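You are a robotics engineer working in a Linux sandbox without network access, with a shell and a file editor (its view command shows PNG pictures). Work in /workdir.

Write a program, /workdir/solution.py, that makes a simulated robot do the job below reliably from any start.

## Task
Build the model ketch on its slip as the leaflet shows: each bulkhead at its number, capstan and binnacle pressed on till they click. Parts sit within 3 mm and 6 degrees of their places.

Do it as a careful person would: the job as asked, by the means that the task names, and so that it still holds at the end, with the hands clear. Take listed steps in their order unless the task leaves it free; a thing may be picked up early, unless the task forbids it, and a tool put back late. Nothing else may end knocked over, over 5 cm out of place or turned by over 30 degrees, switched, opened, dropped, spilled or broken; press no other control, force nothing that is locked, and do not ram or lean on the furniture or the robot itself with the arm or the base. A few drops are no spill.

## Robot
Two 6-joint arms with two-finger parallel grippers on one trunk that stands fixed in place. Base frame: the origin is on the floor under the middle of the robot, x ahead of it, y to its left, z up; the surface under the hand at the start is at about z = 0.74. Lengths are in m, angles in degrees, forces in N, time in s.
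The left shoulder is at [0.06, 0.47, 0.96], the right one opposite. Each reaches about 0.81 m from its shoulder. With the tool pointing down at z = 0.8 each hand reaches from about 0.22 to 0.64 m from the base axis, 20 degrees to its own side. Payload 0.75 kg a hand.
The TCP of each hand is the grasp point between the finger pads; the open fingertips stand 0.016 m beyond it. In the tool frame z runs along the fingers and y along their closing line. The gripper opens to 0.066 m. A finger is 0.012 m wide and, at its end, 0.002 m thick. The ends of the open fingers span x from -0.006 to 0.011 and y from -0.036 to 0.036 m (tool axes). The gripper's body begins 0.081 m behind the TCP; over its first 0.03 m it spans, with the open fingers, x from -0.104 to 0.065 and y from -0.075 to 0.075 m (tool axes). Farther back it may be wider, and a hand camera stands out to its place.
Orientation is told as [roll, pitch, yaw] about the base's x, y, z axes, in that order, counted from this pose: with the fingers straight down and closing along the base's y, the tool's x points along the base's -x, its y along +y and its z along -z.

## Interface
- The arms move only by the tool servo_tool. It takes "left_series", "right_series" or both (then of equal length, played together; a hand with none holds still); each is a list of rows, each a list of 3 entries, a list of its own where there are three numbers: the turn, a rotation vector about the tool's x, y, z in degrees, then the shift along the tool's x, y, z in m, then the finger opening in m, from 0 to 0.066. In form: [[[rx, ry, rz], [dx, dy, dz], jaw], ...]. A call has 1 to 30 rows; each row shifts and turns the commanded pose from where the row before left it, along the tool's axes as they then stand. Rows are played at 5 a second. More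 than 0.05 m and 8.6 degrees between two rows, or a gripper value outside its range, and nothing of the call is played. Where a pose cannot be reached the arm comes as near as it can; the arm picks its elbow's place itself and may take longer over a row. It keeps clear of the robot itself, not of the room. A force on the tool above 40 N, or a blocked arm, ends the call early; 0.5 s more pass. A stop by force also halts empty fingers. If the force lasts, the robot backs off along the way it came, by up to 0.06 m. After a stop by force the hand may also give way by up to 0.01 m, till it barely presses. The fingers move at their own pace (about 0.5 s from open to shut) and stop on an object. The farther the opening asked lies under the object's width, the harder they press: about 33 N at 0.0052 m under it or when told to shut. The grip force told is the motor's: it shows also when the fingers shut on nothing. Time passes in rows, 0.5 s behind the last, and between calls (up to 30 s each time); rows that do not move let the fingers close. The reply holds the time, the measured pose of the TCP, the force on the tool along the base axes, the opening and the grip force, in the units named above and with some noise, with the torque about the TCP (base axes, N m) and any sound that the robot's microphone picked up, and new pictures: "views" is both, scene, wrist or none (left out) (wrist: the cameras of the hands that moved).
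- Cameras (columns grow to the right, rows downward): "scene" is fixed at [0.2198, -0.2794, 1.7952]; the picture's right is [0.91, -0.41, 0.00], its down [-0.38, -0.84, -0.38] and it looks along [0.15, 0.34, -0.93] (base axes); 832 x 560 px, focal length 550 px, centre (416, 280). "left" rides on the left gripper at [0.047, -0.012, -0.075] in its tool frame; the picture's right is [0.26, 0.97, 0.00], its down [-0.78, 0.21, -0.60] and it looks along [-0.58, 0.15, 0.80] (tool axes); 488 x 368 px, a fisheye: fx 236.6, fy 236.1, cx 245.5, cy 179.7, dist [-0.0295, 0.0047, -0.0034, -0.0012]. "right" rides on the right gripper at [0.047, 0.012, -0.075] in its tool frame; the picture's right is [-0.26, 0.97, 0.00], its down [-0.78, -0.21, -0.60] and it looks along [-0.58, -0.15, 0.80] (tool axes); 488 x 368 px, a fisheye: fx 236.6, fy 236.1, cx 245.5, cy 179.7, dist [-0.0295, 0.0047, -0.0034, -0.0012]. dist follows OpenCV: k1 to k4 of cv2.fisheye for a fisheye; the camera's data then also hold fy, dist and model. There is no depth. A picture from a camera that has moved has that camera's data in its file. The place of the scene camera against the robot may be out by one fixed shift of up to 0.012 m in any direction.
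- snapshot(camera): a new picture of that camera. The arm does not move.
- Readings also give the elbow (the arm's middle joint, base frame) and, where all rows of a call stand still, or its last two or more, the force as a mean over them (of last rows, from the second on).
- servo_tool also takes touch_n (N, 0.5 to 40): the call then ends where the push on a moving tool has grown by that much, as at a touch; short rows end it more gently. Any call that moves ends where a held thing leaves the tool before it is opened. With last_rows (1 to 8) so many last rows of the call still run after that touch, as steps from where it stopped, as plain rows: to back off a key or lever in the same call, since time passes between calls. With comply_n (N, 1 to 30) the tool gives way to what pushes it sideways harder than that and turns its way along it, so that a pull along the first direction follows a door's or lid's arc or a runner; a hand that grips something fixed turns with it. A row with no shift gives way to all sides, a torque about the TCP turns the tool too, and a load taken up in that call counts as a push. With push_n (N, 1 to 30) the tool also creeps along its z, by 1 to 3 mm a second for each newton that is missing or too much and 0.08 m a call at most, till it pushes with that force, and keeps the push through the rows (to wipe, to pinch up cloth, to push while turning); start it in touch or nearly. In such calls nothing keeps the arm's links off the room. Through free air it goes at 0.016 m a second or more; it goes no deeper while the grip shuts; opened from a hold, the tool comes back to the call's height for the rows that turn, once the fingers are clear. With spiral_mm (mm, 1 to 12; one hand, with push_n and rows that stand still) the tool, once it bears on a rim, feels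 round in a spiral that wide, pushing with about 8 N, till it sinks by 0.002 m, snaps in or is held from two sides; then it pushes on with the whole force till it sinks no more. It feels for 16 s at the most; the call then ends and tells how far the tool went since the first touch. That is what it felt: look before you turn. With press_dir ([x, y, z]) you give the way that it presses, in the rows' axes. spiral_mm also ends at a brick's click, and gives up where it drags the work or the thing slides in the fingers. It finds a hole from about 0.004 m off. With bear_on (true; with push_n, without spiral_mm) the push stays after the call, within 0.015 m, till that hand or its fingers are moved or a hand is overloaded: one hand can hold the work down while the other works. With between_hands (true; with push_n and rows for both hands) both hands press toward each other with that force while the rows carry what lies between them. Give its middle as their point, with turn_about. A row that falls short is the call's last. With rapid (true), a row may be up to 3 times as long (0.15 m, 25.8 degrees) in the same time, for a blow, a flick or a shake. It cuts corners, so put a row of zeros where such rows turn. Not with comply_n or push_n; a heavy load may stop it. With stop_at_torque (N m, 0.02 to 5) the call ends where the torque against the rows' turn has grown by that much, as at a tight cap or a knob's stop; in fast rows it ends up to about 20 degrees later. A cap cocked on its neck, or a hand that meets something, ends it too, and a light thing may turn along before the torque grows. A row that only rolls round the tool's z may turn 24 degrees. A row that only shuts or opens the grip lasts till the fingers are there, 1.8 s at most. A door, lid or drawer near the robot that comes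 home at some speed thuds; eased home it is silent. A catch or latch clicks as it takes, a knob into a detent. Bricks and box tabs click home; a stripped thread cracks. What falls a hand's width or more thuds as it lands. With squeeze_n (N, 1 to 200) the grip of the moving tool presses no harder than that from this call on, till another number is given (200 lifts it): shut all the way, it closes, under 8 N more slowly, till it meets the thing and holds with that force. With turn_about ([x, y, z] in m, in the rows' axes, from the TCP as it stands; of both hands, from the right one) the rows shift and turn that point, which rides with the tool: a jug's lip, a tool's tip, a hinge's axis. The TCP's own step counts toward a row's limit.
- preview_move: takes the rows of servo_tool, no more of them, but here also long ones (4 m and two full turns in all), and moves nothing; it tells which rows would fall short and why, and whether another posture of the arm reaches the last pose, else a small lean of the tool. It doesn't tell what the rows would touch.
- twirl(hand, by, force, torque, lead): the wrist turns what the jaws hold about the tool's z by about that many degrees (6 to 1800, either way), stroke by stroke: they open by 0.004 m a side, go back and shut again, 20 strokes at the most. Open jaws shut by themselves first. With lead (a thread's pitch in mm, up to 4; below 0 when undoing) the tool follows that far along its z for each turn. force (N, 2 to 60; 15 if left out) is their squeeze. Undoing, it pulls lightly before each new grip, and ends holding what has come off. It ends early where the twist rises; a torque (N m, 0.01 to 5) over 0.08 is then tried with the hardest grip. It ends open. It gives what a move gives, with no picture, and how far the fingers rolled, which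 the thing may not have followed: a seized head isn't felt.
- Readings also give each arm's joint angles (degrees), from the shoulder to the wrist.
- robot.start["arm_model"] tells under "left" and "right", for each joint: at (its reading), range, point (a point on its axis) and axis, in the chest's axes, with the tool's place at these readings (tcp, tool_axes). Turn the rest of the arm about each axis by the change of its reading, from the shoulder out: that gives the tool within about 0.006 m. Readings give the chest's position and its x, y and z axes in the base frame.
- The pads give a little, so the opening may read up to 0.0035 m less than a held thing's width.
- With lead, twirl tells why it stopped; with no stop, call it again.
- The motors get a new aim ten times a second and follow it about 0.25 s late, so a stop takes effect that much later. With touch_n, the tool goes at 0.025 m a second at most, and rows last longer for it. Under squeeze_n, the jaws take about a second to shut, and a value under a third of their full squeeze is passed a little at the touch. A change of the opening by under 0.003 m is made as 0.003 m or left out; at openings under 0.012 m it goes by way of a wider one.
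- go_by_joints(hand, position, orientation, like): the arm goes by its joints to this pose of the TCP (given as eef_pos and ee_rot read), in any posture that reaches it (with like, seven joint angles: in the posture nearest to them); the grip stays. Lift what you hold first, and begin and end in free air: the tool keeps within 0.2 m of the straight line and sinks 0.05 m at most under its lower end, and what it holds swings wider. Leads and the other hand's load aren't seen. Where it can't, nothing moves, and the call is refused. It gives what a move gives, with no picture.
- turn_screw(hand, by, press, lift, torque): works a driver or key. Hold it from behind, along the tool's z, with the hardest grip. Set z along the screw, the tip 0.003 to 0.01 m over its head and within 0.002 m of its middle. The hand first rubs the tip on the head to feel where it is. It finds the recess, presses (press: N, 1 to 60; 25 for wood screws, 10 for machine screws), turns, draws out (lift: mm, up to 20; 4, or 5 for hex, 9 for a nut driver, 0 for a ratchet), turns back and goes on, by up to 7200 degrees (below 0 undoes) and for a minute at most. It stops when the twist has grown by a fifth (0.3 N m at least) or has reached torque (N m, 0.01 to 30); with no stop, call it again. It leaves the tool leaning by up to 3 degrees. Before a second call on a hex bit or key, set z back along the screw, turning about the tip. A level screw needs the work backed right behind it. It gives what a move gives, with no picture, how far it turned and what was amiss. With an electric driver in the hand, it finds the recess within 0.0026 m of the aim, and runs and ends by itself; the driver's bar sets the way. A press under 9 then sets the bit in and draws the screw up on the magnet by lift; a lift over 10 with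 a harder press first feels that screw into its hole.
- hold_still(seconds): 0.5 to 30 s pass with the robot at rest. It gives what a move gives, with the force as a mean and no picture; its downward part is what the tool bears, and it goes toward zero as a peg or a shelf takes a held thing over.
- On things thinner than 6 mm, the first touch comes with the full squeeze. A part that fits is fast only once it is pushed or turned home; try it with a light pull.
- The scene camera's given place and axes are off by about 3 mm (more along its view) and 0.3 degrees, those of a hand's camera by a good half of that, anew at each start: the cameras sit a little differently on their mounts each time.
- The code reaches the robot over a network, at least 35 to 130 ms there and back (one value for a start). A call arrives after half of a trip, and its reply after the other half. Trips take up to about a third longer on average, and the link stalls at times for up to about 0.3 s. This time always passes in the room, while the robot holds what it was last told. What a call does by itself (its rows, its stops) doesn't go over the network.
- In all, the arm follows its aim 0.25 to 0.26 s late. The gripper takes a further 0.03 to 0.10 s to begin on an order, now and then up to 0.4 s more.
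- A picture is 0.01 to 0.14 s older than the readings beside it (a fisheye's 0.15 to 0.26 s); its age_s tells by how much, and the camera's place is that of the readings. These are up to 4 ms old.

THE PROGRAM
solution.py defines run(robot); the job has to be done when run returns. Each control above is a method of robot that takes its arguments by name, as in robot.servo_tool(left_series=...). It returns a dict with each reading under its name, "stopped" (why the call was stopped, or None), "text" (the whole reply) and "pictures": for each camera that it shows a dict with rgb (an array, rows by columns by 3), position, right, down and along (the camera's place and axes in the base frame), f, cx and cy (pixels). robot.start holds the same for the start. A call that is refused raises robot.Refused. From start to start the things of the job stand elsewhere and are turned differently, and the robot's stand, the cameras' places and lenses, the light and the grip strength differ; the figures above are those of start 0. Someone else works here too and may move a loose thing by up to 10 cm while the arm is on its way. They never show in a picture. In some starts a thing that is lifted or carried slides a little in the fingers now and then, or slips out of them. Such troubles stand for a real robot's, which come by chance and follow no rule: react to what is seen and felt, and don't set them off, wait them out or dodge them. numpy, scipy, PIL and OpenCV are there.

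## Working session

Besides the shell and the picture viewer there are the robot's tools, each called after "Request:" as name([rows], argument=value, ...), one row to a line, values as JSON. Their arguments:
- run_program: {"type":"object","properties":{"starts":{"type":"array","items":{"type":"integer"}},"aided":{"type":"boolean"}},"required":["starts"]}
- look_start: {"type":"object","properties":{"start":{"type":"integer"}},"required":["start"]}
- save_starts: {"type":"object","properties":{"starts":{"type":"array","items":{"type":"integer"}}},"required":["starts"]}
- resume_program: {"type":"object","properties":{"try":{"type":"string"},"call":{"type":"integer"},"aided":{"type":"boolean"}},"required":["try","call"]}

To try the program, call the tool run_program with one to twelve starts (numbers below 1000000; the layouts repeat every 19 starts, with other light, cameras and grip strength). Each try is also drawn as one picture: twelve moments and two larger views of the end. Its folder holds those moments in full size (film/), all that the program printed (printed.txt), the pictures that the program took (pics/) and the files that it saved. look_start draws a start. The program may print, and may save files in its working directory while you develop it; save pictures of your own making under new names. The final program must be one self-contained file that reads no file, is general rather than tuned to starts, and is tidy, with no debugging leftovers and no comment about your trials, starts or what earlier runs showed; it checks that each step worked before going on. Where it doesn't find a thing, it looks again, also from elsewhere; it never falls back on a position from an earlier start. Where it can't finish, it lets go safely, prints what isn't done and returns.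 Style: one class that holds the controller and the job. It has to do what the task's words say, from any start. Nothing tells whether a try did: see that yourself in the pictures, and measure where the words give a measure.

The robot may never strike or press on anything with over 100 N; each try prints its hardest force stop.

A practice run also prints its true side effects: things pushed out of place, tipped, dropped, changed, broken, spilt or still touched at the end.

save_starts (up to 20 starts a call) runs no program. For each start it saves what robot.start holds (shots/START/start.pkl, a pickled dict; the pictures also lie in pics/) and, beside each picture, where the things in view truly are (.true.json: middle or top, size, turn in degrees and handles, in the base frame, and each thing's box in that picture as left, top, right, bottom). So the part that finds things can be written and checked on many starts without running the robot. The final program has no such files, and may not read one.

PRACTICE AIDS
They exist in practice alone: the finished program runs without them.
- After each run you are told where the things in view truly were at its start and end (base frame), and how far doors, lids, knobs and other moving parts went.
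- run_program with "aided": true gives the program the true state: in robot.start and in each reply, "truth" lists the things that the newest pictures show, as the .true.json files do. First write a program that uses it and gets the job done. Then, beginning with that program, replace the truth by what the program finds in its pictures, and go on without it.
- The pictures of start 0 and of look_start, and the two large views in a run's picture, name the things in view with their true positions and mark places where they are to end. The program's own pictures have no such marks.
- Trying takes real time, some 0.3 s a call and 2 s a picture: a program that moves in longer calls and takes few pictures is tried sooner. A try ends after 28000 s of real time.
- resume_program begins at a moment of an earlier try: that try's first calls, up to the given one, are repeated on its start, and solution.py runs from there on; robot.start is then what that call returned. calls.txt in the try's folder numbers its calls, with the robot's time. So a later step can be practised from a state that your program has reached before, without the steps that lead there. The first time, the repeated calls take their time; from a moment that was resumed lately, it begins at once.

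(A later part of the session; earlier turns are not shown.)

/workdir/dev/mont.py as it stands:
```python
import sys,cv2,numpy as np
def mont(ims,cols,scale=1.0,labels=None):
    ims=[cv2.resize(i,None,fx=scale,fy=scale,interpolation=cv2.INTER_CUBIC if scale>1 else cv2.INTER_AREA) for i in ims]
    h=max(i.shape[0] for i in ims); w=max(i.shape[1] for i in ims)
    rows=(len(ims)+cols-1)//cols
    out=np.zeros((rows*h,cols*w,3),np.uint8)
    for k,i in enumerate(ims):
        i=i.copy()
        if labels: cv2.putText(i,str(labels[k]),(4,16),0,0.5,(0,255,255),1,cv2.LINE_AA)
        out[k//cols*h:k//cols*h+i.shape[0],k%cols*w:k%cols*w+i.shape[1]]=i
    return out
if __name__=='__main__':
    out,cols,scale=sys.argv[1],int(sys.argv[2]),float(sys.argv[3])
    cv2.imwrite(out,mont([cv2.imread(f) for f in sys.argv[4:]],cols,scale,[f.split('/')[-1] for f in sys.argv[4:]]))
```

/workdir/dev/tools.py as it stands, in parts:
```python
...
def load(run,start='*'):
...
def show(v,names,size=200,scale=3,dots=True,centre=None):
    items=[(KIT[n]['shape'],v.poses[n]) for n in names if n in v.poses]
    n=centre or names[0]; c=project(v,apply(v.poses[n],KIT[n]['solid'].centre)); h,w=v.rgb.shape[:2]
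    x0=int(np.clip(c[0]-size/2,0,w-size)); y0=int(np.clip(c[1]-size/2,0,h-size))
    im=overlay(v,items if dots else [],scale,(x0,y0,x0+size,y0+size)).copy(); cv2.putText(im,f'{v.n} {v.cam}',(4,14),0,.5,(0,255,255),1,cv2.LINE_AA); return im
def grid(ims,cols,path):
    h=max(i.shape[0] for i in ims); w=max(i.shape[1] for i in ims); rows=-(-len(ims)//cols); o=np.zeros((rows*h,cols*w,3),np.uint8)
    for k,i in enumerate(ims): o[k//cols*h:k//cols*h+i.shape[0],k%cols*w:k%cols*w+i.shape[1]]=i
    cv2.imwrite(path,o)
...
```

```bash
cd /workdir && cat src/kit.py
```

```text
# ---------------------------------------------------------------- the kit
# Sizes in mm. Each thing's frame has its origin in the middle of its foot, z up and x toward the bow.

TABLE = 0.74
MAT = 8
STATIONS = 116 - 42.0 * np.arange(7)
HALF_BEAMS = (25, 40, 49, 53, 51, 45, 35)
RACK_PLACES = 44.0 * np.arange(-3, 4)
KEEL_TOP, DECK_TOP, HATCH_TOP = 85.7, 4.0, 16.2
BOW_PIN, STERN_PIN = 95.0, -115.0
FORE_STEP, AFT_STEP = 53.0, -73.0
SIDE_VIEW = (X, Z, -Y)
NUMBER_COLOURS = ('red', 'orange', 'yellow', 'green', 'blue', 'purple', 'white')


def pin(x, radius, foot, top):
    return lathe([(radius, foot), (radius, top - 2.7), (0.56 * radius, top)], x, 0, 12, True)


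def rounded(half_x, half_y, radius):
    angle = np.radians([0, 30, 60, 90])
    corner = np.c_[half_x - radius + radius * np.cos(angle), half_y - radius + radius * np.sin(angle)]
    return np.r_[corner, corner[::-1] * (-1, 1), -corner, corner[::-1] * (1, -1)]


def slip_shape():
    top, low = KEEL_TOP, 59.8
    body = [(-157, low), (-157, 54.5), (-147, 16), (137, 16), (155.5, 50.5), (157.4, low)]
    stem = [(166.2, 101.8), (153.2, 101.8), (149.1, top)]
    slots = [(x + side * half, z) for x in STATIONS
             for side, half, z in ((1, 4.3, top), (1, 3.07, top - 2.5), (1, 3.07, low),
                                   (-1, 3.07, low), (-1, 3.07, top - 2.5), (-1, 4.3, top))]
    ends = np.r_[152.5, STATIONS, -160.4]
    teeth = [rectangle(a + 3.4, b - 3.4, low, top) for a, b in zip(ends[1:], ends)]
    pieces = [box(-189.6, 189.6, -50.15, 50.15, 0, 16),
              prism(body[1:5] + stem + slots + [(-157, top)], -2.91, 2.91, SIDE_VIEW,
                    [body, stem + [body[-1], (149.1, low)]] + teeth)]
    for side in (-1, 1):
        pieces += [mark(rectangle(x - 12.14, x + 12.14, side * 23.77, side * 48.05), 16) for x in STATIONS]
        pieces += [box(-151, 139.7, side * 2.91, side * 4.0, 16, 29.1), box(-151, 139.7, side * 2.91, side * 18.1, 16, 17.4)]
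        pieces += [box(x - 8.86, x + 8.86, side * 2.91, side * 8.8, 52, top) for x in (FORE_STEP, AFT_STEP)]
    return join(*pieces, pin(BOW_PIN, 2.5, top, 101), pin(STERN_PIN, 2.5, top, 101))


def rack_shape():
    ribs = [box(x + side * 3.45, x + side * 9.6, -35.1, 35.1, MAT, 20.4) for x in RACK_PLACES for side in (-1, 1)]
    return join(prism(rounded(159.8, 79.7, 6), 0, MAT), *ribs)


def board_shape():
    return join(prism(rounded(164.8, 109.7, 6), 0, MAT), box(72, 148, -81, -55, MAT, 30))


def bench_room():
    """The bench's slab, the wall at its left end, and the room that the leaflet, the cloths and the next bench take up."""
    leaflet = prism([(-45, 0), (110, 280), (400, 280), (400, 0)], -240, 220, SIDE_VIEW)
    cloths = prism([(20, 0), (75, 55), (400, 55), (400, 0)], -600, 600, SIDE_VIEW)
    return join(box(-900, 900, -1200, 700, -50, 0), box(-900, 900, 592, 700, 0, 900), leaflet, cloths, box(-150, 400, -1200, -630, 0, 140))


def bulkhead_shape(beam):
    side = [(3.1, 24), (3.1, 3), (4.5, 0), (12, 0), (0.56 * beam, 11.6), (0.924 * beam, 34.7), (beam, 50)]
    wing = side[1:] + [(3.1, 50)]
    parts = [wing, [(-y, z) for y, z in wing], rectangle(-4, 4, 24, 50)]
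    plate = prism(side + [(-y, z) for y, z in side[::-1]], -3.1, 3.1, (Y, Z, X), parts)
    tabs = [mark(rectangle(-12, 12, 27.7, 50), 3.1, (Y, Z, face)) for face in (X, -X)]
    return join(plate, *tabs, mark(rectangle(-3.1, 3.1, -12, 12), 50))


def deck_shape():
    side = [(149.4, 3), (137, 13.3), *zip(STATIONS, HALF_BEAMS), (-155, 29)]
    holes = [mark(circle(x, 0, r), DECK_TOP) for x, r in ((STERN_PIN, 2.8), (BOW_PIN, 3.4), (AFT_STEP, 5.3), (FORE_STEP, 5.3))]
    pins = [pin(x, 2.8, DECK_TOP, 13.2) for x in (-49, -27)] + [pin(x, 2.3, HATCH_TOP, 23.5) for x in (7, 29)]
    return join(prism(side + [(x, -y) for x, y in side[::-1]], 0, DECK_TOP),
                box(-0.8, 37.2, -15, 15, DECK_TOP, HATCH_TOP), *holes, *pins)


def cabin_shape():
    roof = [(20.6, 22.5), (-20.6, 22.5)] + [(20.6 * y, 26.4 - 2.5 * y * y) for y in np.linspace(-1, 1, 7)]
    portholes = [mark(circle(x, 12.7, 2.9, 10), 19, (X, Z, face)) for x in (-12, 0, 12) for face in (Y, -Y)]
    return join(box(-21, 21, -19, 19, 0, 22.5), prism(roof, -22.7, 22.7, (Y, Z, X)), *portholes)


def dinghy_shape():
    angle = np.arange(24) * np.pi / 12
    along, across = np.cos(angle), np.sign(np.sin(angle)) * np.abs(np.sin(angle)) ** 1.34
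    rings = [np.c_[a * along, b * across, np.full(24, z)]
             for a, b, z in ((23.4, 12.1, 0), (24, 12.55, 3), (23.6, 12.4, 7), (22.9, 10.4, 11), (21, 4.4, 15.6))]
    return join(loft(rings, True), box(-20.8, 20.8, -0.9, 0.9, 15.6, 16))


def capstan_shape():
    profile = [(11, 0), (11, 3.7), (7.6, 7), (7.2, 18), (10.9, 18.01), (10.9, 24), (5.5, 25.5), (0.5, 26)]
    return join(lathe(profile), mark(circle(0, 0, 3.4), 0, (Y, X, -Z)))


def binnacle_shape():
    profile = [(9, 0), (9, 3), (6.7, 3.01), (6.7, 20.2), (8.9, 20.21), (8.9, 24), (7.6, 28), (5.1, 30.8), (0.5, 32.1)]
    return join(lathe(profile), mark(circle(0, 0, 2.5), 0, (Y, X, -Z)))


def mast_shape(height, collar):
    return join(lathe([(5, 0), (5, 60), (4.5, collar), (3.4, height)], count=16),
                lathe([(8.2, collar - 1.4), (8.2, collar + 1.4)], count=16), lathe([(4.4, height), (4.4, height + 2.4)], count=16))


def coat(colour, shape, count=24, key=False, outlined=False, cover=()):
    """Points of one colour, spread over those faces of a shape that no block covers. A key is a spot to search for,
    which may lie at any of its anchors; an outlined coat is not surrounded by its colour."""
    faces = [(b.corners[hull.simplices], hull.equations[:, :3]) for b in shape.blocks for hull in [ConvexHull(b.corners)]]
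    corners, normals = (np.concatenate(v) for v in zip(*faces))
    area = np.linalg.norm(np.cross(corners[:, 1] - corners[:, 0], corners[:, 2] - corners[:, 0]), axis=1)
    for b in [*shape.blocks, *cover]:
        area[((corners.mean(1) + 0.1 * MM * normals) @ b.normals.T + b.offsets < 0).all(1)] = 0
    face = np.searchsorted(np.cumsum(area), (np.arange(count) + 0.5) / count * area.sum())
    points = np.einsum('nk,nkd->nd', np.random.default_rng(0).dirichlet((1, 1, 1), count), corners[face])
    corners = corners.reshape(-1, 3)
    corners = corners[ConvexHull(corners).vertices]
    centre = (corners.min(0) + corners.max(0)) / 2
    return Record(colour=colour, points=points, normals=normals[face], corners=corners[::len(corners) // 50 + 1], key=key,
                  outlined=outlined, area=area.sum() / 2, centre=centre, anchors=centre[None], size=np.median(np.ptp(corners, axis=0)))


def make_coats():
    """The colours by which each thing is found."""
    def mat(x, y, *more):
        rim = [box(-x, x, side * (y - 9), side * y, 7, 8) for side in (-1, 1)] + [box(side * (x - 7), side * x, -y, y, 7, 8) for side in (-1, 1)]
        return [coat('mat', join(*rim), 120, True, True), *more]

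    def mast(height, collar):
        shaft = coat('spar', lathe([(4.5, 0), (3.4, height)], count=8), 60, True, True)
        shaft.anchors = np.outer(np.arange(6, height, 12) * MM, Z)
        return [shaft, coat('white', lathe([(8.2, collar - 1.4), (8.2, collar + 1.4)], count=8), 16, True, True)]

    squares = [coat(colour, box(x - 11, x + 11, side * 25, side * 47, 15.9, 16), 12, colour in ('red', 'blue'))
               for x, colour in zip(STATIONS, NUMBER_COLOURS) for side in (-1, 1)]
    coats = {'bench': [coat('bench', box(-395, -380, -596, 596, -1, 0), 120)],
             'slip': squares + [coat('brown', join(box(-188, -160, -50, 50, 15.9, 16), box(160, 188, -50, 50, 15.9, 16)), 80)],
             'rack': mat(159.8, 79.7, coat('wood', join(*[box(x - 9, x + 9, -34, 34, 20, 20.4) for x in RACK_PLACES]), 40)),
             'board': mat(164.8, 109.7, coat('wood', box(72, 148, -81, -55, 29.9, 30)), coat('mat', box(-150, 60, -75, -25, 7.9, 8), 60)),
             'deck': [coat('mahogany', box(-0.8, 37.2, -15, 15, DECK_TOP, HATCH_TOP), 40, True, True),
                      coat('wood', Record(blocks=deck_shape().blocks[:1]), 120, outlined=True)],
             'capstan': [coat('iron', capstan_shape(), 80, True, True)],
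             'binnacle': [coat('brass', binnacle_shape(), 80, True, True)],
             'cabin': [coat('white', box(-22.7, 22.7, -20.4, 20.4, 25.9, 26), 80, True, True),
                       coat('mahogany', box(-21, 21, -18.8, 18.8, 0, 22.6), 40, True, True, cabin_shape().blocks[1:])],
             'dinghy': [coat('white', Record(blocks=dinghy_shape().blocks[:1]), 80, True, True)],
             'short mast': mast(136, 106.2), 'tall mast': mast(186, 142.9)}
    for k, (colour, beam) in enumerate(zip(NUMBER_COLOURS, HALF_BEAMS)):
        legs = [box(-3.1, 3.1, side * 5, side * 0.5 * beam, 14, 26) for side in (-1, 1)]
        wings = [box(-3.1, 3.1, side * 14, side * 0.9 * beam, 36, 48) for side in (-1, 1)]
        coats[f'bulkhead {k + 1}'] = [coat(colour, box(-3.1, 3.1, -12, 12, 27.7, 50), 48, True, True), coat('wood', join(*legs, *wings), 30)]
    return coats


def pinches(point, closing, width, tilts, depths, cost=0.0, ahead=-Z):
    """Grasps as (pose, width, cost). They close along a line through a point; the fingers point ahead but for a tilt
    about that line, and their tips reach by one of the depths beyond the point."""
    grasps = []
    for tilt in tilts:
        along = turn(closing * tilt * DEG) @ ahead
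        for across in (closing, -closing):
            axes = np.column_stack([np.cross(across, along), across, along])
            unseen = 0.3 * (axes[:2, 0] @ point[:2] > 0)
            grasps += [(pose((point + along * (depth - FINGERTIP / MM)) * MM, axes), width * MM,
                        cost + unseen + 0.6 * (min(abs(tilt), 90) / 60) ** 2 + 0.06 * (depths[0] - depth))
                       for depth in depths]
    return grasps


def slip_ends():
    """The grasps of the keel's ends, which stay free under the deck."""
    grasps = pinches((161, 0, 94), Y, 6, (0, 20, 40, 60), (6,)) + pinches((-152, 0, 46), Y, 6, (-42, -50, -60), (5,))
    return np.array([tool for tool, _, _ in grasps])


def stances(shape, downs):
    """The poses in which a shape lies on a level top with one of these directions down."""
    corners = np.concatenate([b.corners for b in shape.blocks])
    tips = [Rotation.align_vectors([-Z], [down])[0].as_matrix() for down in downs]
    middle = (corners.min(0) + corners.max(0)) / 2
    return np.array([pose(np.r_[-(tip @ middle)[:2], -(corners @ tip[2]).min()], tip) for tip in tips])


def make_kit():
    """The bases and the parts, the parts in the leaflet's order."""
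    tilts, steep = (0, 12, 25, 35, 45), (0, 15, 28, 40, 52, 65, 78, 90, 110, 135)
    both = tilts + tuple(-tilt for tilt in tilts[1:])

    def kind(shape, grasps=(), turns=1, host=None, x=0, z=0, entry=(0, 0), downs=(-Z,), clicks=False, twin=None, store=None,
             places=(), least=0.5, top=None):
        """A thing looks the same in so many turns about its z, and much the same when turned over by twin. A part has its
        seat on a host; entry tells how high over the seat it is still clear of it, and how high it is already caught.
        Its store is a base with places that hold such parts. At least that share of its edges shows in a picture. Its top
        is the point on which it can be pressed."""
        turns = np.array([flat_pose(0, 0, 0, 2 * np.pi * k / turns) for k in range(turns)])
        poses, widths, costs = map(np.array, zip(*grasps or [(np.eye(4), 0, 0)]))
        return dict(shape=shape, solid=solid(shape.blocks), turns=turns, stances=stances(shape, downs), host=host,
                    grasps=Record(poses=turns[:, None] @ poses, widths=widths, costs=costs),
                    seat=pose((x * MM, 0, z * MM)), entry=entry[0] * MM, caught=entry[1] * MM, clicks=clicks,
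                    twin=twin, store=store, places=np.array([pose(np.multiply(place, MM)) for place in places]), least=least,
                    top=Z * shape.a[:, 2].max() if top is None else np.array(top) * MM)

    def bulkhead(x, beam):
        grasps = [grasp for y in (18, 25) if y < beam - 6
                  for grasp in pinches((0, y, 41), X, 6, (10, 0, -15, -25, -35, -45), (8, 5), 0.02 * (y - 18))]
        grasps += pinches((0, 18, 41), X, 6, (-70, -110, -150), (6,), 0.5) + pinches((0, 8, 25), Z, 50, (0, 25, -25), (1.5, -0.5), 1, -X)
        return kind(bulkhead_shape(beam), grasps, 2, 'slip', x, KEEL_TOP - 50, (50, 19), (X, -X, -Z), store='rack')

    def fitting(shape, head, width, x):
        height = shape.a[:, 2].max() / MM
        grasps = pinches((0, 0, head), Y, width, steep, (11, 8, 5)) + pinches((0, 0, 2), Y, width, (0, 35, 70, 95, 120), (6, 3.5), 1, Z)
        grasps += pinches((0, 0, height / 2), Z, height, (0, 25, -25), (6, 3.5), 1, -X)
        return kind(shape, grasps, 16, 'slip', x, KEEL_TOP + DECK_TOP, (12, 6), (-Z, X, -X, Z), True, pose(Z * height * MM, turn(X * np.pi)),
                    least=0.35)

    def mast(height, collar, x):
        grasps = pinches((0, 0, collar + 15), Y, 8.4, steep, (12, 4), collar / 80)
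        grasps += [grasp for z in (70, collar - 24) for grasp in pinches((0, 0, z), Y, 9.6, steep[3:], (12, 3.5), (z - 70) / 50)]
        return kind(mast_shape(height, collar), grasps, 16, 'deck', x, 56 - KEEL_TOP, (34, 24), (-X,), store='board', least=0.4)

    handles = ((11, 6), (-31, 6), (FORE_STEP, 17.7), (AFT_STEP, 17.7))
    kit = {'bench': dict(kind(bench_room()), shape=mark(rectangle(-395.8, 395.8, -596.6, 596.6), 0)),
           'slip': kind(slip_shape(), [g for x, w in handles for g in pinches((x, 0, 78), Y, w, both, (12, 7), abs(x) / 60)]),
           'rack': kind(rack_shape(), [g for x in RACK_PLACES for g in pinches((x, 0, 17), X, 19, both, (7, 4), abs(x) / 100)],
                        places=[(x, 0, MAT) for x in RACK_PLACES]),
           'board': kind(board_shape(), twin=flat_pose(0, 0, 0, np.pi), places=[(85, -68, MAT), (135, -68, MAT)])}
    kit |= {f'bulkhead {k + 1}': bulkhead(x, beam) for k, (x, beam) in enumerate(zip(STATIONS, HALF_BEAMS))}
    hatch = pinches((18, 0, 12), Y, 30, both, (6, 3)) + pinches((18, 0, 12), X, 38, both, (6, 3))
    house = [grasp for closing, roof, walls in ((X, 45.4, 42), (Y, 40.8, 38)) for grasp in
             pinches((0, 0, 24), closing, roof, tilts + (60, 80), (12, 7)) + pinches((0, 0, 8), closing, walls, (0, 30, 60, 90), (6,), 1, Z)]
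    boat = [grasp for depths, cost in (((3.5, 2), 0), ((0,), 1.3), ((-3,), 3)) for closing, width, more in ((Y, 25, 0), (X, 47.5, 0.6))
            for grasp in pinches((0, 0, 6), closing, width, tilts + (60,), depths, cost + more)]
    boat += pinches((0, 0, 3), Y, 25.5, (0, 30, 60), (5,), 1, Z) + pinches((0, 0, 3), X, 47.5, (0, 30, 60), (5,), 1, Z)
    kit['deck'] = kind(deck_shape(), hatch, 1, 'slip', 0, KEEL_TOP, (16, 10), twin=flat_pose(36 * MM, 0, 0, np.pi),
                       top=(18, 0, HATCH_TOP))
    kit['capstan'] = fitting(capstan_shape(), 20, 22, BOW_PIN)
    kit['binnacle'] = fitting(binnacle_shape(), 23, 18, STERN_PIN)
    kit['cabin'] = kind(cabin_shape(), house, 2, 'deck', -38, DECK_TOP, (10, 4.5), (-Z, X, Y, Z), twin=flat_pose(0, 0, 0, np.pi / 2))
    kit['dinghy'] = kind(dinghy_shape(), boat, 2, 'deck', 18, HATCH_TOP + 1.6, (6.5, 2.5), (-Z, Z))
    kit['short mast'] = mast(136, 106.2, AFT_STEP)
    kit['tall mast'] = mast(186, 142.9, FORE_STEP)
    coats = make_coats()
    return {name: dict(fields, coats=coats[name], keys=[coat for coat in coats[name] if coat.key]) for name, fields in kit.items()}
```

```bash
cd /workdir && awk '/^\[4(1[5-9]|2[0-9]|3[0-6])\]/' runs/038_start240/steps.txt | cut -c1-150 | tail -32; cd dev; cat c69.py; python3 c69.py 30 | head -8
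```

```text
[415]       step [-0.7  0.6 62.5] [ 0.6  0.5 -0.1] lag -2.5 F [-4.8, 3.5, 1.2] w 4.9
[416]       step [-0.1 -0.5 59.9] [ 0.5  0.4 -0.1] lag -1.6 F [-2.5, 1.3, 3.1] w 4.9
[417]       step [ 0.7 -1.4 57.7] [ 0.4  0.3 -0.1] lag -1.2 F [0.2, 0.6, 4.3] w 4.9
[418]       step [ 1.3 -1.4 56.6] [ 0.3  0.2 -0.1] lag 0.2 F [2.0, -2.9, 4.6] w 4.9
[419]       step [ 0.6  0.2 53.2] [ 0.3  0.2 -0.1] lag -0.7 F [2.4, -3.0, 4.1] w 4.9
[421]    see right slip 0.67/108 ok 0.3mm 0.0deg
[421]    see left slip 0.70/379 ok 0.5mm 0.1deg
[421] see_held left bulkhead 6 [rec rec]
[421]    see right bulkhead 6 0.62/124 ok 0.5mm 0.1deg
[421]    see left bulkhead 6 0.68/159 ok 0.3mm 0.1deg
[422]       step [ 0.4  0.7 51.8] [ 0.3  0.3 -0.1] lag 0.0 F [3.2, -2.4, 4.1] w 4.9
[423]       step [ 0.4  0.9 50.8] [ 0.4  0.4 -0.1] lag -0.8 F [-0.2, 0.2, 3.8] w 4.9
[424]       step [ 0.3  0.9 50.6] [ 0.4  0.4 -0.1] lag -0.8 F [-0.9, 0.7, 3.9] w 4.9
[425]       step [ 0.1  0.9 49.7] [ 0.5  0.4 -0.1] lag -1.6 F [-3.0, 4.2, 2.7] w 4.9
[426]       step [ 0.5 -0.5 46.7] [ 0.3  0.3 -0.1] lag 0.5 F [1.1, -0.5, 4.4] w 4.9
[427]       step [ 0.3 -1.3 42. ] [ 0.3  0.2 -0.2] lag 1.0 F [2.1, -0.4, 4.2] w 4.9
[428]       step [-0.  -1.3 38.3] [ 0.3  0.2 -0.2] lag 2.3 F [1.7, -1.6, 4.0] w 4.9
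[429]       step [-0.1 -1.2 32.4] [ 0.1  0.1 -0.2] lag 1.4 F [3.3, -2.1, 5.5] w 4.9
[430]       step [-0.  -1.2 31.4] [ 0.  -0.  -0.2] lag 2.2 F [3.2, -2.6, 4.4] w 4.9
[431]       step [ 0.2 -0.4 29.9] [ 0.  -0.  -0.1] lag 1.5 F [4.4, -4.7, 4.5] w 4.9
[432]       step [ 0.3  0.  28.6] [-0.  -0.1  0. ] lag 2.7 F [3.0, -2.2, 6.4] w 4.9
[433]       step [-1.   0.7 24.9] [0.1 0.2 0. ] lag 1.4 F [2.7, -2.4, 5.3] w 4.9
[434]       step [-1.1  1.2 24. ] [0.2 0.2 0. ] lag 3.0 F [-3.4, 3.7, 8.0] w 4.9
[435]       step [-0.5  0.7 23.7] [0.1 0.1 0. ] lag 5.3 F [-2.4, 2.1, 10.2] w 4.9
[436]       step [ 0.4  0.  23. ] [-0.  -0.1  0. ] lag 7.1 F [-6.4, 6.9, 10.7] w 4.9
import re,glob,collections,sys
import numpy as np
st=collections.defaultdict(lambda:[0,0,0,0]); rows=[]; lat=collections.defaultdict(list)
for f in sorted(glob.glob('../runs/03[0-9]_start*/steps.txt')+glob.glob('../runs/0[4-9][0-9]_start*/steps.txt')):
    if len(sys.argv)>1 and f.split('/')[2][:3]<sys.argv[1]: continue
    L=open(f).read().split('\n'); part=None
    for i,l in enumerate(L):
        m=re.match(r'\[\d+\] fit \w+ (.*?) \(',l)
        if m: part=m.group(1)
        m=re.match(r'\[(\d+)\] feel (\w+) (\d+) \[(.*?)\]',l)
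        if not m: continue
        n,cnt=int(m.group(1)),int(m.group(3)); steps=[]; j=i-1
        while ' step ' in L[j] and int(re.match(r'\[(\d+)',L[j]).group(1))>n-cnt: steps.insert(0,L[j]); j-=1
        ns=[int(re.match(r'\[(\d+)',s).group(1)) for s in steps]; rubs=cnt-len(steps); kind=part.split()[0] if 'bulk' in part else part
        e=np.array(m.group(4).split(),float); s=st[kind]; s[0]+=1
        nxt=next((x for x in L[i+1:] if re.search('MOUNTED|TROUBLE|plan_carry|feel |plan_press',x)),'')
        if m.group(2)=='True': lat[kind].append(np.hypot(*e[:2]))
        if rubs and steps:
            s[1]+=1; s[2]+=m.group(2)=='True'
            k=next((k for k in range(len(ns)-1) if ns[k+1]-ns[k]>1),len(ns)-1)
            rows.append((kind,f.split('/')[2],n,rubs,re.search(r'step (\[.*?\])',steps[k]).group(1),m.group(2),e,nxt[:70]))
for k,v in st.items(): print(k,'feels %d rubbed %d rub ok %d'%tuple(v[:3]),'lateral at True: p50 %.1f p95 %.1f max'%tuple(np.percentile(lat[k],[50,95])),np.sort(lat[k])[-4:].round(1))
for r in sorted(rows,key=lambda r:r[0]): print(*r)
```

```bash
cd /workdir && grep -v "stops so far" runs/038_start239/log.txt | sed -n '/checkpoint capstan/,$p' | cut -c1-190 | head -90
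```

```text
[483] == checkpoint capstan
[483] plan_carry capstan -> [[right 0 29] 1.88] 2.4s
[518] feel True 5 [-1.3 -0.2  4.7] q3 97
[523] REPLY servo_tool None ['heard: snap']
[528] MOUNTED capstan [-0.1  0.1  0. ] [-0.2 -0.1  0. ] sim 915 cpu 143 rss 403
[528] == checkpoint binnacle
[528] plan_carry binnacle -> [None inf] 0.5s
[528] plan_pick binnacle -> [[right 2 89 (0.000 0.000 0.000 y0 t0)] 0.90] 1.1s
[539] plan_relay right binnacle (0.010 -0.004 0.016 y-115 t90) 0.03 arr -> [None inf] 2.6s
[539] plan_detour right binnacle (0.010 -0.004 0.016 y-115 t90) 0.03 -> [fn right binnacle (0.267 0.021 1.065 y-50 t62)] 5.6s
[539] hand_over right binnacle (0.267 0.021 1.065 y-50 t62) 7 12
[550] TROUBLE RuntimeError('the left arm stopped short: stopped in row 4 (left hand): the force on the tool passed its limit at 40 N (the readings are from after the stop) (hand on the other
[552] plan_relay right binnacle (0.010 -0.004 0.016 y-115 t90) 0.03 arr -> [None inf] 2.9s
[552] plan_detour right binnacle (0.010 -0.004 0.016 y-115 t90) 0.03 -> [fn right binnacle (0.290 -0.068 1.076 y-55 t71)] 6.0s
[552] hand_over right binnacle (0.290 -0.068 1.076 y-55 t71) 7 21
[588] feel False 7 [ 3.3 -0.1  9.8] q3 108
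[607] feel False 6 [ 2.5 -0.1 10.4] q3 108
[610] TROUBLE RuntimeError('the binnacle did not go in')
[630] feel False 6 [4.3 0.9 9.9] q3 108
[650] feel True 7 [-0.1  0.3  2.3] q3 106
[660] MOUNTED binnacle [-0.2  0.1  0.3] [-0.1 -0.1  0. ] sim 1124 cpu 174 rss 460
[660] == checkpoint cabin
[660] plan_carry cabin -> [[right 0 48] 1.75] 0.0s
[697] TROUBLE RuntimeError('the cabin did not go in')
[722] feel True 8 [-0.9  1.6  3.1] q3 74
[733] MOUNTED cabin [ 0.1 -0.3 -0.1] [ 0.1  0.1 -0.1] sim 1233 cpu 187 rss 460
[733] == checkpoint dinghy
[733] plan_carry dinghy -> [[right 1 7] 1.58] 0.1s
[786] feel False 16 [0.8 2.1 7.9] q3 77
[789] TROUBLE RuntimeError('the dinghy did not go in')
[817] TROUBLE RuntimeError('the dinghy did not go in')
[857] feel True 9 [-0.   0.8 -0.8] q3 78
[866] MOUNTED dinghy [0.1 0.1 0.8] [-0.1 -0.   0.6] sim 1419 cpu 209 rss 460
[866] == checkpoint short mast
[866] plan_carry short mast -> [[right 6 42] 1.63] 0.8s
[889] TROUBLE RuntimeError('the right hand met something on its way down')
[895] plan_relay right short mast (0.007 -0.000 0.070 y-1 t55) 0.01 arr -> [(0.458 -0.307 0.749 y-90 t16) 25.08] 1.7s
[895] plan_detour right short mast (0.007 -0.000 0.070 y-1 t55) 0.01 -> [fn right short mast (0.329 0.015 1.019 y-107 t22)] 6.1s
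[895] hand_over right short mast (0.329 0.015 1.019 y-107 t22) 8 10
[931] feel True 8 [ 0.2 -0.4 23.7] q3 102
[944] MOUNTED short mast [-0.1  0.   0.2] [-0.  -0.1  0. ] sim 1572 cpu 240 rss 460
[944] == checkpoint tall mast
[944] plan_carry tall mast -> [[right 11 44] 1.21] 0.3s
[949] TROUBLE RuntimeError('the fingers landed on something by the tall mast')
[954] examine rec tall mast rec (0.590 -0.338 0.758 y126 t90)
[959] examine rec tall mast rec (0.589 -0.339 0.758 y126 t90)
[969] examine rec tall mast rec (0.165 -0.074 0.758 y159 t90)
[974] examine rec tall mast rec (0.165 -0.074 0.758 y159 t90)
[986] TROUBLE LookupError('the tall mast is nowhere to be seen')
[1000] TROUBLE LookupError('the tall mast is nowhere to be seen')
[1014] TROUBLE LookupError('the tall mast is nowhere to be seen')
[1014] FAILED tall mast [-140.3  -76.8  -32.2] [39.5 81.   0. ] sim 1748 cpu 273 rss 460
[1014] home slip [-199.2   -0.7   -5.7] [ 1.1 -0.1 -0.1]
[1014] plan_tow (0.499 0.057 0.740 y-93 t0) -> [left (-0.160 0.000 0.055 y180 t42) arr] 0.1s
[1027] home slip [-97.4   7.1 -36.8] [ 1.9  0.8 -0.1]
[1027] plan_tow (0.499 0.057 0.740 y-93 t0) -> [right (0.165 0.000 0.104 y0 t20) arr] 0.1s
[1043] UNDONE ['the tall mast is not in its place']
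[1043] calls 1043 pictures 212 sim 1821 real 2157 cpu 276 rss 460
```

```bash
cd /workdir && grep -v "stops so far" runs/038_start239/steps.txt | awk -F'[][]' '$2>=539 && $2<=612' | cut -c1-230 | grep -v "   step" | head -90
```

```text
[539] plan_fit right binnacle -> None 0.0s
[539] plan_relay right binnacle (0.010 -0.004 0.016 y-115 t90) 0.03 arr -> [None inf] 2.6s
[539] plan_detour right binnacle (0.010 -0.004 0.016 y-115 t90) 0.03 -> [fn right binnacle (0.267 0.021 1.065 y-50 t62)] 5.6s
[539] hand_over right binnacle (0.267 0.021 1.065 y-50 t62) 7 12
[539] travel right (0.282 0.022 1.078 y169 t60)
[540] travel left (0.316 0.121 1.090 y-31 t79)
[546] see_held right binnacle [rec rec]
[546]    see right binnacle 0.63/100 ok 1.0mm 0.2deg
[546]    see left binnacle 0.73/23 ok 0.7mm 0.1deg
[550] TROUBLE RuntimeError('the left arm stopped short: stopped in row 4 (left hand): the force on the tool passed its limit at 40 N (the readings are from after the stop) (hand on the other arm); the commanded pose is now the mea
[550] recover
[551] withdraw left
[552] plan_fit right binnacle -> None 0.0s
[552] plan_relay right binnacle (0.010 -0.004 0.016 y-115 t90) 0.03 arr -> [None inf] 2.9s
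[552] plan_detour right binnacle (0.010 -0.004 0.016 y-115 t90) 0.03 -> [fn right binnacle (0.290 -0.068 1.076 y-55 t71)] 6.0s
[552] hand_over right binnacle (0.290 -0.068 1.076 y-55 t71) 7 21
[552] travel right (0.307 -0.069 1.084 y166 t71)
[553] travel left (0.350 0.023 1.078 y161 t88)
[558] see_held right binnacle [rec rec]
[558]    see right binnacle 0.62/97 ok 0.1mm 0.2deg
[558]    see left binnacle 0.55/39 ok 2.1mm 0.1deg
[563] withdraw right [0]
[565] plan_fit left binnacle -> (0.000 0.000 0.000 y158 t0) 0.0s
[565] fit left binnacle (0.000 0.000 0.000 y158 t0)
[565] travel left (0.313 0.175 0.907 y-144 t40)
[567] travel right arr
[571]    see right slip 0.66/159 ok 1.7mm 0.2deg
[571]    see right deck 0.90/183 ok 0.2mm 0.0deg
[571]    see left slip 0.65/28 ok 0.7mm 0.1deg
[571]    see left deck 0.73/80 ok 0.6mm 0.1deg
[571] see_held left binnacle [rec rec]
[571]    see right binnacle 0.62/21 ok 2.3mm 0.9deg
[571]    see left binnacle 0.57/103 ok 1.5mm 0.6deg
[571] plan_fit left binnacle -> (0.000 0.000 0.000 y158 t0) 0.0s
[571] close_in left binnacle (0.317 0.177 0.830 y59 t0) 0.02
[581]    see right slip 0.71/162 ok 0.0mm 0.1deg
[581]    see right deck 0.90/187 ok 0.1mm 0.0deg
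[581]    see left slip 0.62/37 ok 0.4mm 0.1deg
[581]    see left deck 0.79/107 ok 0.3mm 0.1deg
[581] see_held left binnacle [rec rec]
[581]    see right binnacle 0.66/20 ok 0.4mm 0.0deg
[581]    see left binnacle 0.52/102 ok 0.3mm 0.1deg
[588] feel False 7 [ 3.3 -0.1  9.8] q3 108
[591]    see right slip 0.72/165 ok 0.1mm 0.0deg
[591]    see right deck 0.91/193 ok 0.0mm 0.0deg
[591]    see left slip 0.48/36 BAD 0.3mm 0.1deg
[591]    see left deck 0.73/96 ok 0.1mm 0.1deg
[591] see_held left binnacle [rec rec]
[591]    see right binnacle 0.73/19 ok 0.5mm 0.2deg
[591]    see left binnacle 0.58/99 ok 0.4mm 0.9deg
[591] plan_fit left binnacle -> (0.000 0.000 0.000 y158 t0) 0.0s
[591] close_in left binnacle (0.318 0.178 0.830 y59 t0) 0.02
[601]    see right slip 0.71/158 ok 0.1mm 0.0deg
[601]    see right deck 0.87/185 ok 0.0mm 0.0deg
[601]    see left slip 0.74/38 ok 0.4mm 0.1deg
[601]    see left deck 0.81/112 ok 0.1mm 0.1deg
[601] see_held left binnacle [rec rec]
[601]    see right binnacle 0.63/21 ok 0.3mm 0.0deg
[601]    see left binnacle 0.57/98 ok 0.3mm 0.2deg
[607] feel False 6 [ 2.5 -0.1 10.4] q3 108
[610]    see right slip 0.68/161 ok 0.2mm 0.0deg
[610]    see right deck 0.89/188 ok 0.2mm 0.0deg
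[610]    see left slip 0.49/36 BAD 0.1mm 0.0deg
[610]    see left deck 0.70/95 ok 0.3mm 0.1deg
[610] see_held left binnacle [rec rec]
[610]    see right binnacle 0.68/21 ok 0.3mm 0.2deg
[610]    see left binnacle 0.56/100 ok 0.4mm 0.8deg
[610] plan_fit left binnacle -> (0.000 0.000 0.000 y158 t0) 0.0s
[610] TROUBLE RuntimeError('the binnacle did not go in')
[610] recover
[610] plan_fit left binnacle -> (0.000 0.000 0.000 y158 t0) 0.0s
[610] fit left binnacle (0.000 0.000 0.000 y158 t0)
[610] travel left (0.316 0.176 0.909 y-143 t43)
[611] travel right arr
```

```bash
cd /workdir/dev && cat c64.py c51.py; sed -n '/^def load/,/^def restore/p' tools.py
```

```text
from tools import *
V=load(38,240)
ims=[]
for v in V:
    if v.n in (420,421,446,447,450,456) and hasattr(v,'poses'):
        ims.append(show(v,['bulkhead 6'],200,2.5,v.n<430))
    if 419<v.n<452: print(v.n,v.cam,v.truth['bulkhead 6'],v.truth['slip']['centre'],v.truth['slip']['yaw'],v.truth['bulkhead 5']['centre'])
grid(ims[:6],3,'../v/a.png')
import pickle,sys,numpy as np
sys.path[:0]=['/workdir/dev']
from tools import *
S=pickle.load(open(f'../runs/{sys.argv[1]}/shots.pkl','rb'))
names=sys.argv[2].split(','); last={}
for s in S:
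    for n in names:
        t=s['truth'].get(n)
        if t is None: continue
        v=np.r_[np.array(t['centre'])*1000,t.get('yaw',0)]
        if n not in last or np.abs(v-last[n]).max()>2: print(s['n'],s['cam'],n,v.round()); last[n]=v
def load(run,start='*'):
    import glob
    global KIT
    KIT=KIT or make_kit()
    out=[]
    for s in pickle.load(open(glob.glob(f'/workdir/runs/{run:03d}_start{start}')[0]+'/shots.pkl','rb')):
        v=Record(**s); v.smooth=cv2.GaussianBlur(v.rgb.astype(np.float32),(0,0),.6)
        v.maps={}
        if run<=15 and hasattr(v,'poses'): v.poses={k:v.pose@T for k,T in v.poses.items()}; v.hands={k:(w,v.pose@T,h) for k,(w,T,h) in v.hands.items()}
        v.screens=[(hand_screen(round(w,3),n==v.cam),T) for n,(w,T,_) in getattr(v,'hands',{}).items()]; out.append(v)
    return out
def show(v,names,size=200,scale=3,dots=True,centre=None):
    items=[(KIT[n]['shape'],v.poses[n]) for n in names if n in v.poses]
    n=centre or names[0]; c=project(v,apply(v.poses[n],KIT[n]['solid'].centre)); h,w=v.rgb.shape[:2]
    x0=int(np.clip(c[0]-size/2,0,w-size)); y0=int(np.clip(c[1]-size/2,0,h-size))
    im=overlay(v,items if dots else [],scale,(x0,y0,x0+size,y0+size)).copy(); cv2.putText(im,f'{v.n} {v.cam}',(4,14),0,.5,(0,255,255),1,cv2.LINE_AA); return im
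def grid(ims,cols,path):
    h=max(i.shape[0] for i in ims); w=max(i.shape[1] for i in ims); rows=-(-len(ims)//cols); o=np.zeros((rows*h,cols*w,3),np.uint8)
    for k,i in enumerate(ims): o[k//cols*h:k//cols*h+i.shape[0],k%cols*w:k%cols*w+i.shape[1]]=i
    cv2.imwrite(path,o)
def restore(path):
```

```bash
cd /workdir/dev && python3 c51.py 038_start239 "board,tall mast,slip" | head -40; cat > c82.py <<'E'
from tools import *
V=load(38,239)
ims=[]
for v in V:
    if v.n in (545,546,557,558,580,581) and hasattr(v,'poses'):
        ims.append(show(v,['binnacle'],300,1.6,False))
grid(ims[:6],3,'../v/a.png')
E
python3 c82.py; grep -v "stops so far" ../runs/038_start239/steps.txt | awk -F'[][]' '$2>=660 && $2<=700' | cut -c1-130 | head -70
```

```text
5 scene board [ 455. -290.  755.  -90.]
5 scene tall mast [ 590. -358.  841.  -90.]
5 scene slip [500.  56. 791. -93.]
56 left slip [ 354.   97.  791. -108.]
419 left slip [299.  64. 791. -99.]
691 left slip [299.  60. 791. -99.]
701 left slip [299.  56. 791. -99.]
884 left board [ 467. -305.  755.  -91.]
884 left tall mast [ 602. -379.  841.  -91.]
954 scene board [ 487. -317.  755.  -91.]
954 scene tall mast [ 624. -392.  841.  -90.]
959 right board [ 502. -262.  755.  -75.]
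959 right tall mast [ 648. -286.  841.  -91.]
961 right board [ 506. -263.  755.  -74.]
961 right tall mast [ 661. -296.  841.  -89.]
1027 left slip [ 400.   63.  791. -130.]
1040 right slip [504.  61. 791. -97.]
[660]    see right slip 0.83/177 ok 0.2mm 0.0deg
[660]    see right deck 0.70/120 ok 0.2mm 0.0deg
[660]    see left slip 0.31/9 BAD 0.0mm 0.0deg
[660]    see left deck 0.65/62 ok 0.4mm 0.1deg
[660]    see right binnacle 0.74/65 ok 0.3mm 0.1deg
[660]    see left binnacle 0.69/127 ok 0.3mm 0.1deg
[660] MOUNTED binnacle [-0.2  0.1  0.3] [-0.1 -0.1  0. ] sim 1124 cpu 174 rss 460
[660] == checkpoint cabin
[660] plan_carry cabin -> [[right 0 48] 1.75] 0.0s
[660] take right cabin 0 48
[660] travel right (0.283 -0.410 0.822 y-145 t19)
[662]    see right board 0.68/33 ok 0.2mm 0.0deg
[662]    see right cabin 0.96/73 ok 1.5mm 0.2deg
[664]       step [ 6.  -7.  14.2] [-1.5 -1.   0.3] lag 2.8 F [2.5, 0.4, 4.9] w 55.0
[665]       step [ 2.5 -1.4 10.3] [-1.4 -1.1  0.2] lag 2.9 F [2.8, -0.2, 4.3] w 55.0
[666]       step [ 0.7 -0.6  6.5] [-1.3 -1.1  0.2] lag 3.2 F [3.8, 0.1, 4.6] w 55.0
[667]       step [-0.6 -0.1  2.4] [-1.2 -1.1  0.2] lag 3.1 F [3.3, 0.2, 5.3] w 55.0
[668]       step [-1.5 -0.2 -1.3] [-1.3 -0.9  0.2] lag 2.2 F [-0.1, 0.1, 4.2] w 55.0
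[670] plan_fit right cabin -> (0.000 0.000 0.000 y0 t0) 0.0s
[670] fit right cabin (0.000 0.000 0.000 y0 t0)
[670] travel right (0.305 0.101 0.903 y81 t35)
[670] travel left arr
[673] travel left arr
[677]    see left slip 0.63/151 ok 0.5mm 0.3deg
[677]    see left deck 0.86/203 ok 0.2mm 0.0deg
[677]    see right slip 0.68/28 ok 1.4mm 0.2deg
[677]    see right deck 0.89/174 ok 1.3mm 0.3deg
[677] see_held right cabin [rec rec]
[677]    see left cabin 0.73/92 ok 1.4mm 1.0deg
[677]    see right cabin 0.80/65 ok 0.1mm 0.0deg
[677] plan_fit right cabin -> (0.000 0.000 0.000 y0 t0) 0.0s
[677] close_in right cabin (0.306 0.102 0.830 y-99 t0) 0.01
[680]       step [ 3.  -7.3 12.8] [-0.5  0.5 -0. ] lag -16.2 F [-7.8, -14.1, 1.2] w 39.8
[682]    see left slip 0.67/189 ok 0.2mm 0.0deg
[682]    see left deck 0.82/173 ok 0.1mm 0.0deg
[682]    see right slip 0.58/16 ok 0.3mm 0.1deg
[682]    see right deck 0.82/192 ok 0.2mm 0.2deg
[682] see_held right cabin [rec rec]
[682]    see left cabin 0.70/90 ok 1.2mm 0.2deg
[682]    see right cabin 0.87/63 ok 1.2mm 0.3deg
[682] plan_fit right cabin -> (0.000 0.000 0.000 y0 t0) 0.0s
[682] close_in right cabin (0.306 0.102 0.830 y-99 t0) 0.01
[687]    see left slip 0.63/153 ok 0.2mm 0.0deg
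[687]    see left deck 0.82/169 ok 0.1mm 0.0deg
[687]    see right slip 0.75/26 ok 0.4mm 0.1deg
[687]    see right deck 0.78/200 ok 0.5mm 0.2deg
[687] see_held right cabin [rec rec]
[687]    see left cabin 0.65/85 ok 0.6mm 0.4deg
[687]    see right cabin 0.85/64 ok 0.2mm 0.2deg
[687] plan_fit right cabin -> (0.000 0.000 0.000 y0 t0) 0.0s
[687] close_in right cabin (0.306 0.102 0.830 y-99 t0) 0.01
[692]    see left slip 0.35/151 BAD 0.9mm 0.2deg
[692]    see left deck 0.57/175 ok 1.1mm 0.3deg
[692]    see right slip 0.49/26 BAD 0.1mm 0.0deg
[692]    see right deck 0.62/206 ok 2.4mm 0.4deg
[692] see_held right cabin [rec rec]
[692]    see left cabin 0.69/89 ok 0.5mm 0.5deg
[692]    see right cabin 0.87/62 ok 0.7mm 0.2deg
[692] plan_fit right cabin -> (0.000 0.000 0.000 y0 t0) 0.0s
[692] close_in right cabin (0.307 0.099 0.830 y-99 t0) 0.01
[697]    see left slip 0.64/181 ok 2.9mm 0.2deg
[697]    see left deck 0.72/171 ok 0.3mm 0.0deg
[697]    see right slip 0.60/26 ok 0.5mm 0.1deg
[697]    see right deck 0.77/202 ok 0.4mm 0.2deg
[697] see_held right cabin [rec rec]
[697]    see left cabin 0.64/91 ok 0.5mm 1.4deg
[697]    see right cabin 0.93/59 ok 0.6mm 0.2deg
[697] plan_fit right cabin -> (0.000 0.000 0.000 y0 t0) 0.0s
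[697] TROUBLE RuntimeError('the cabin did not go in')
[697] recover
```

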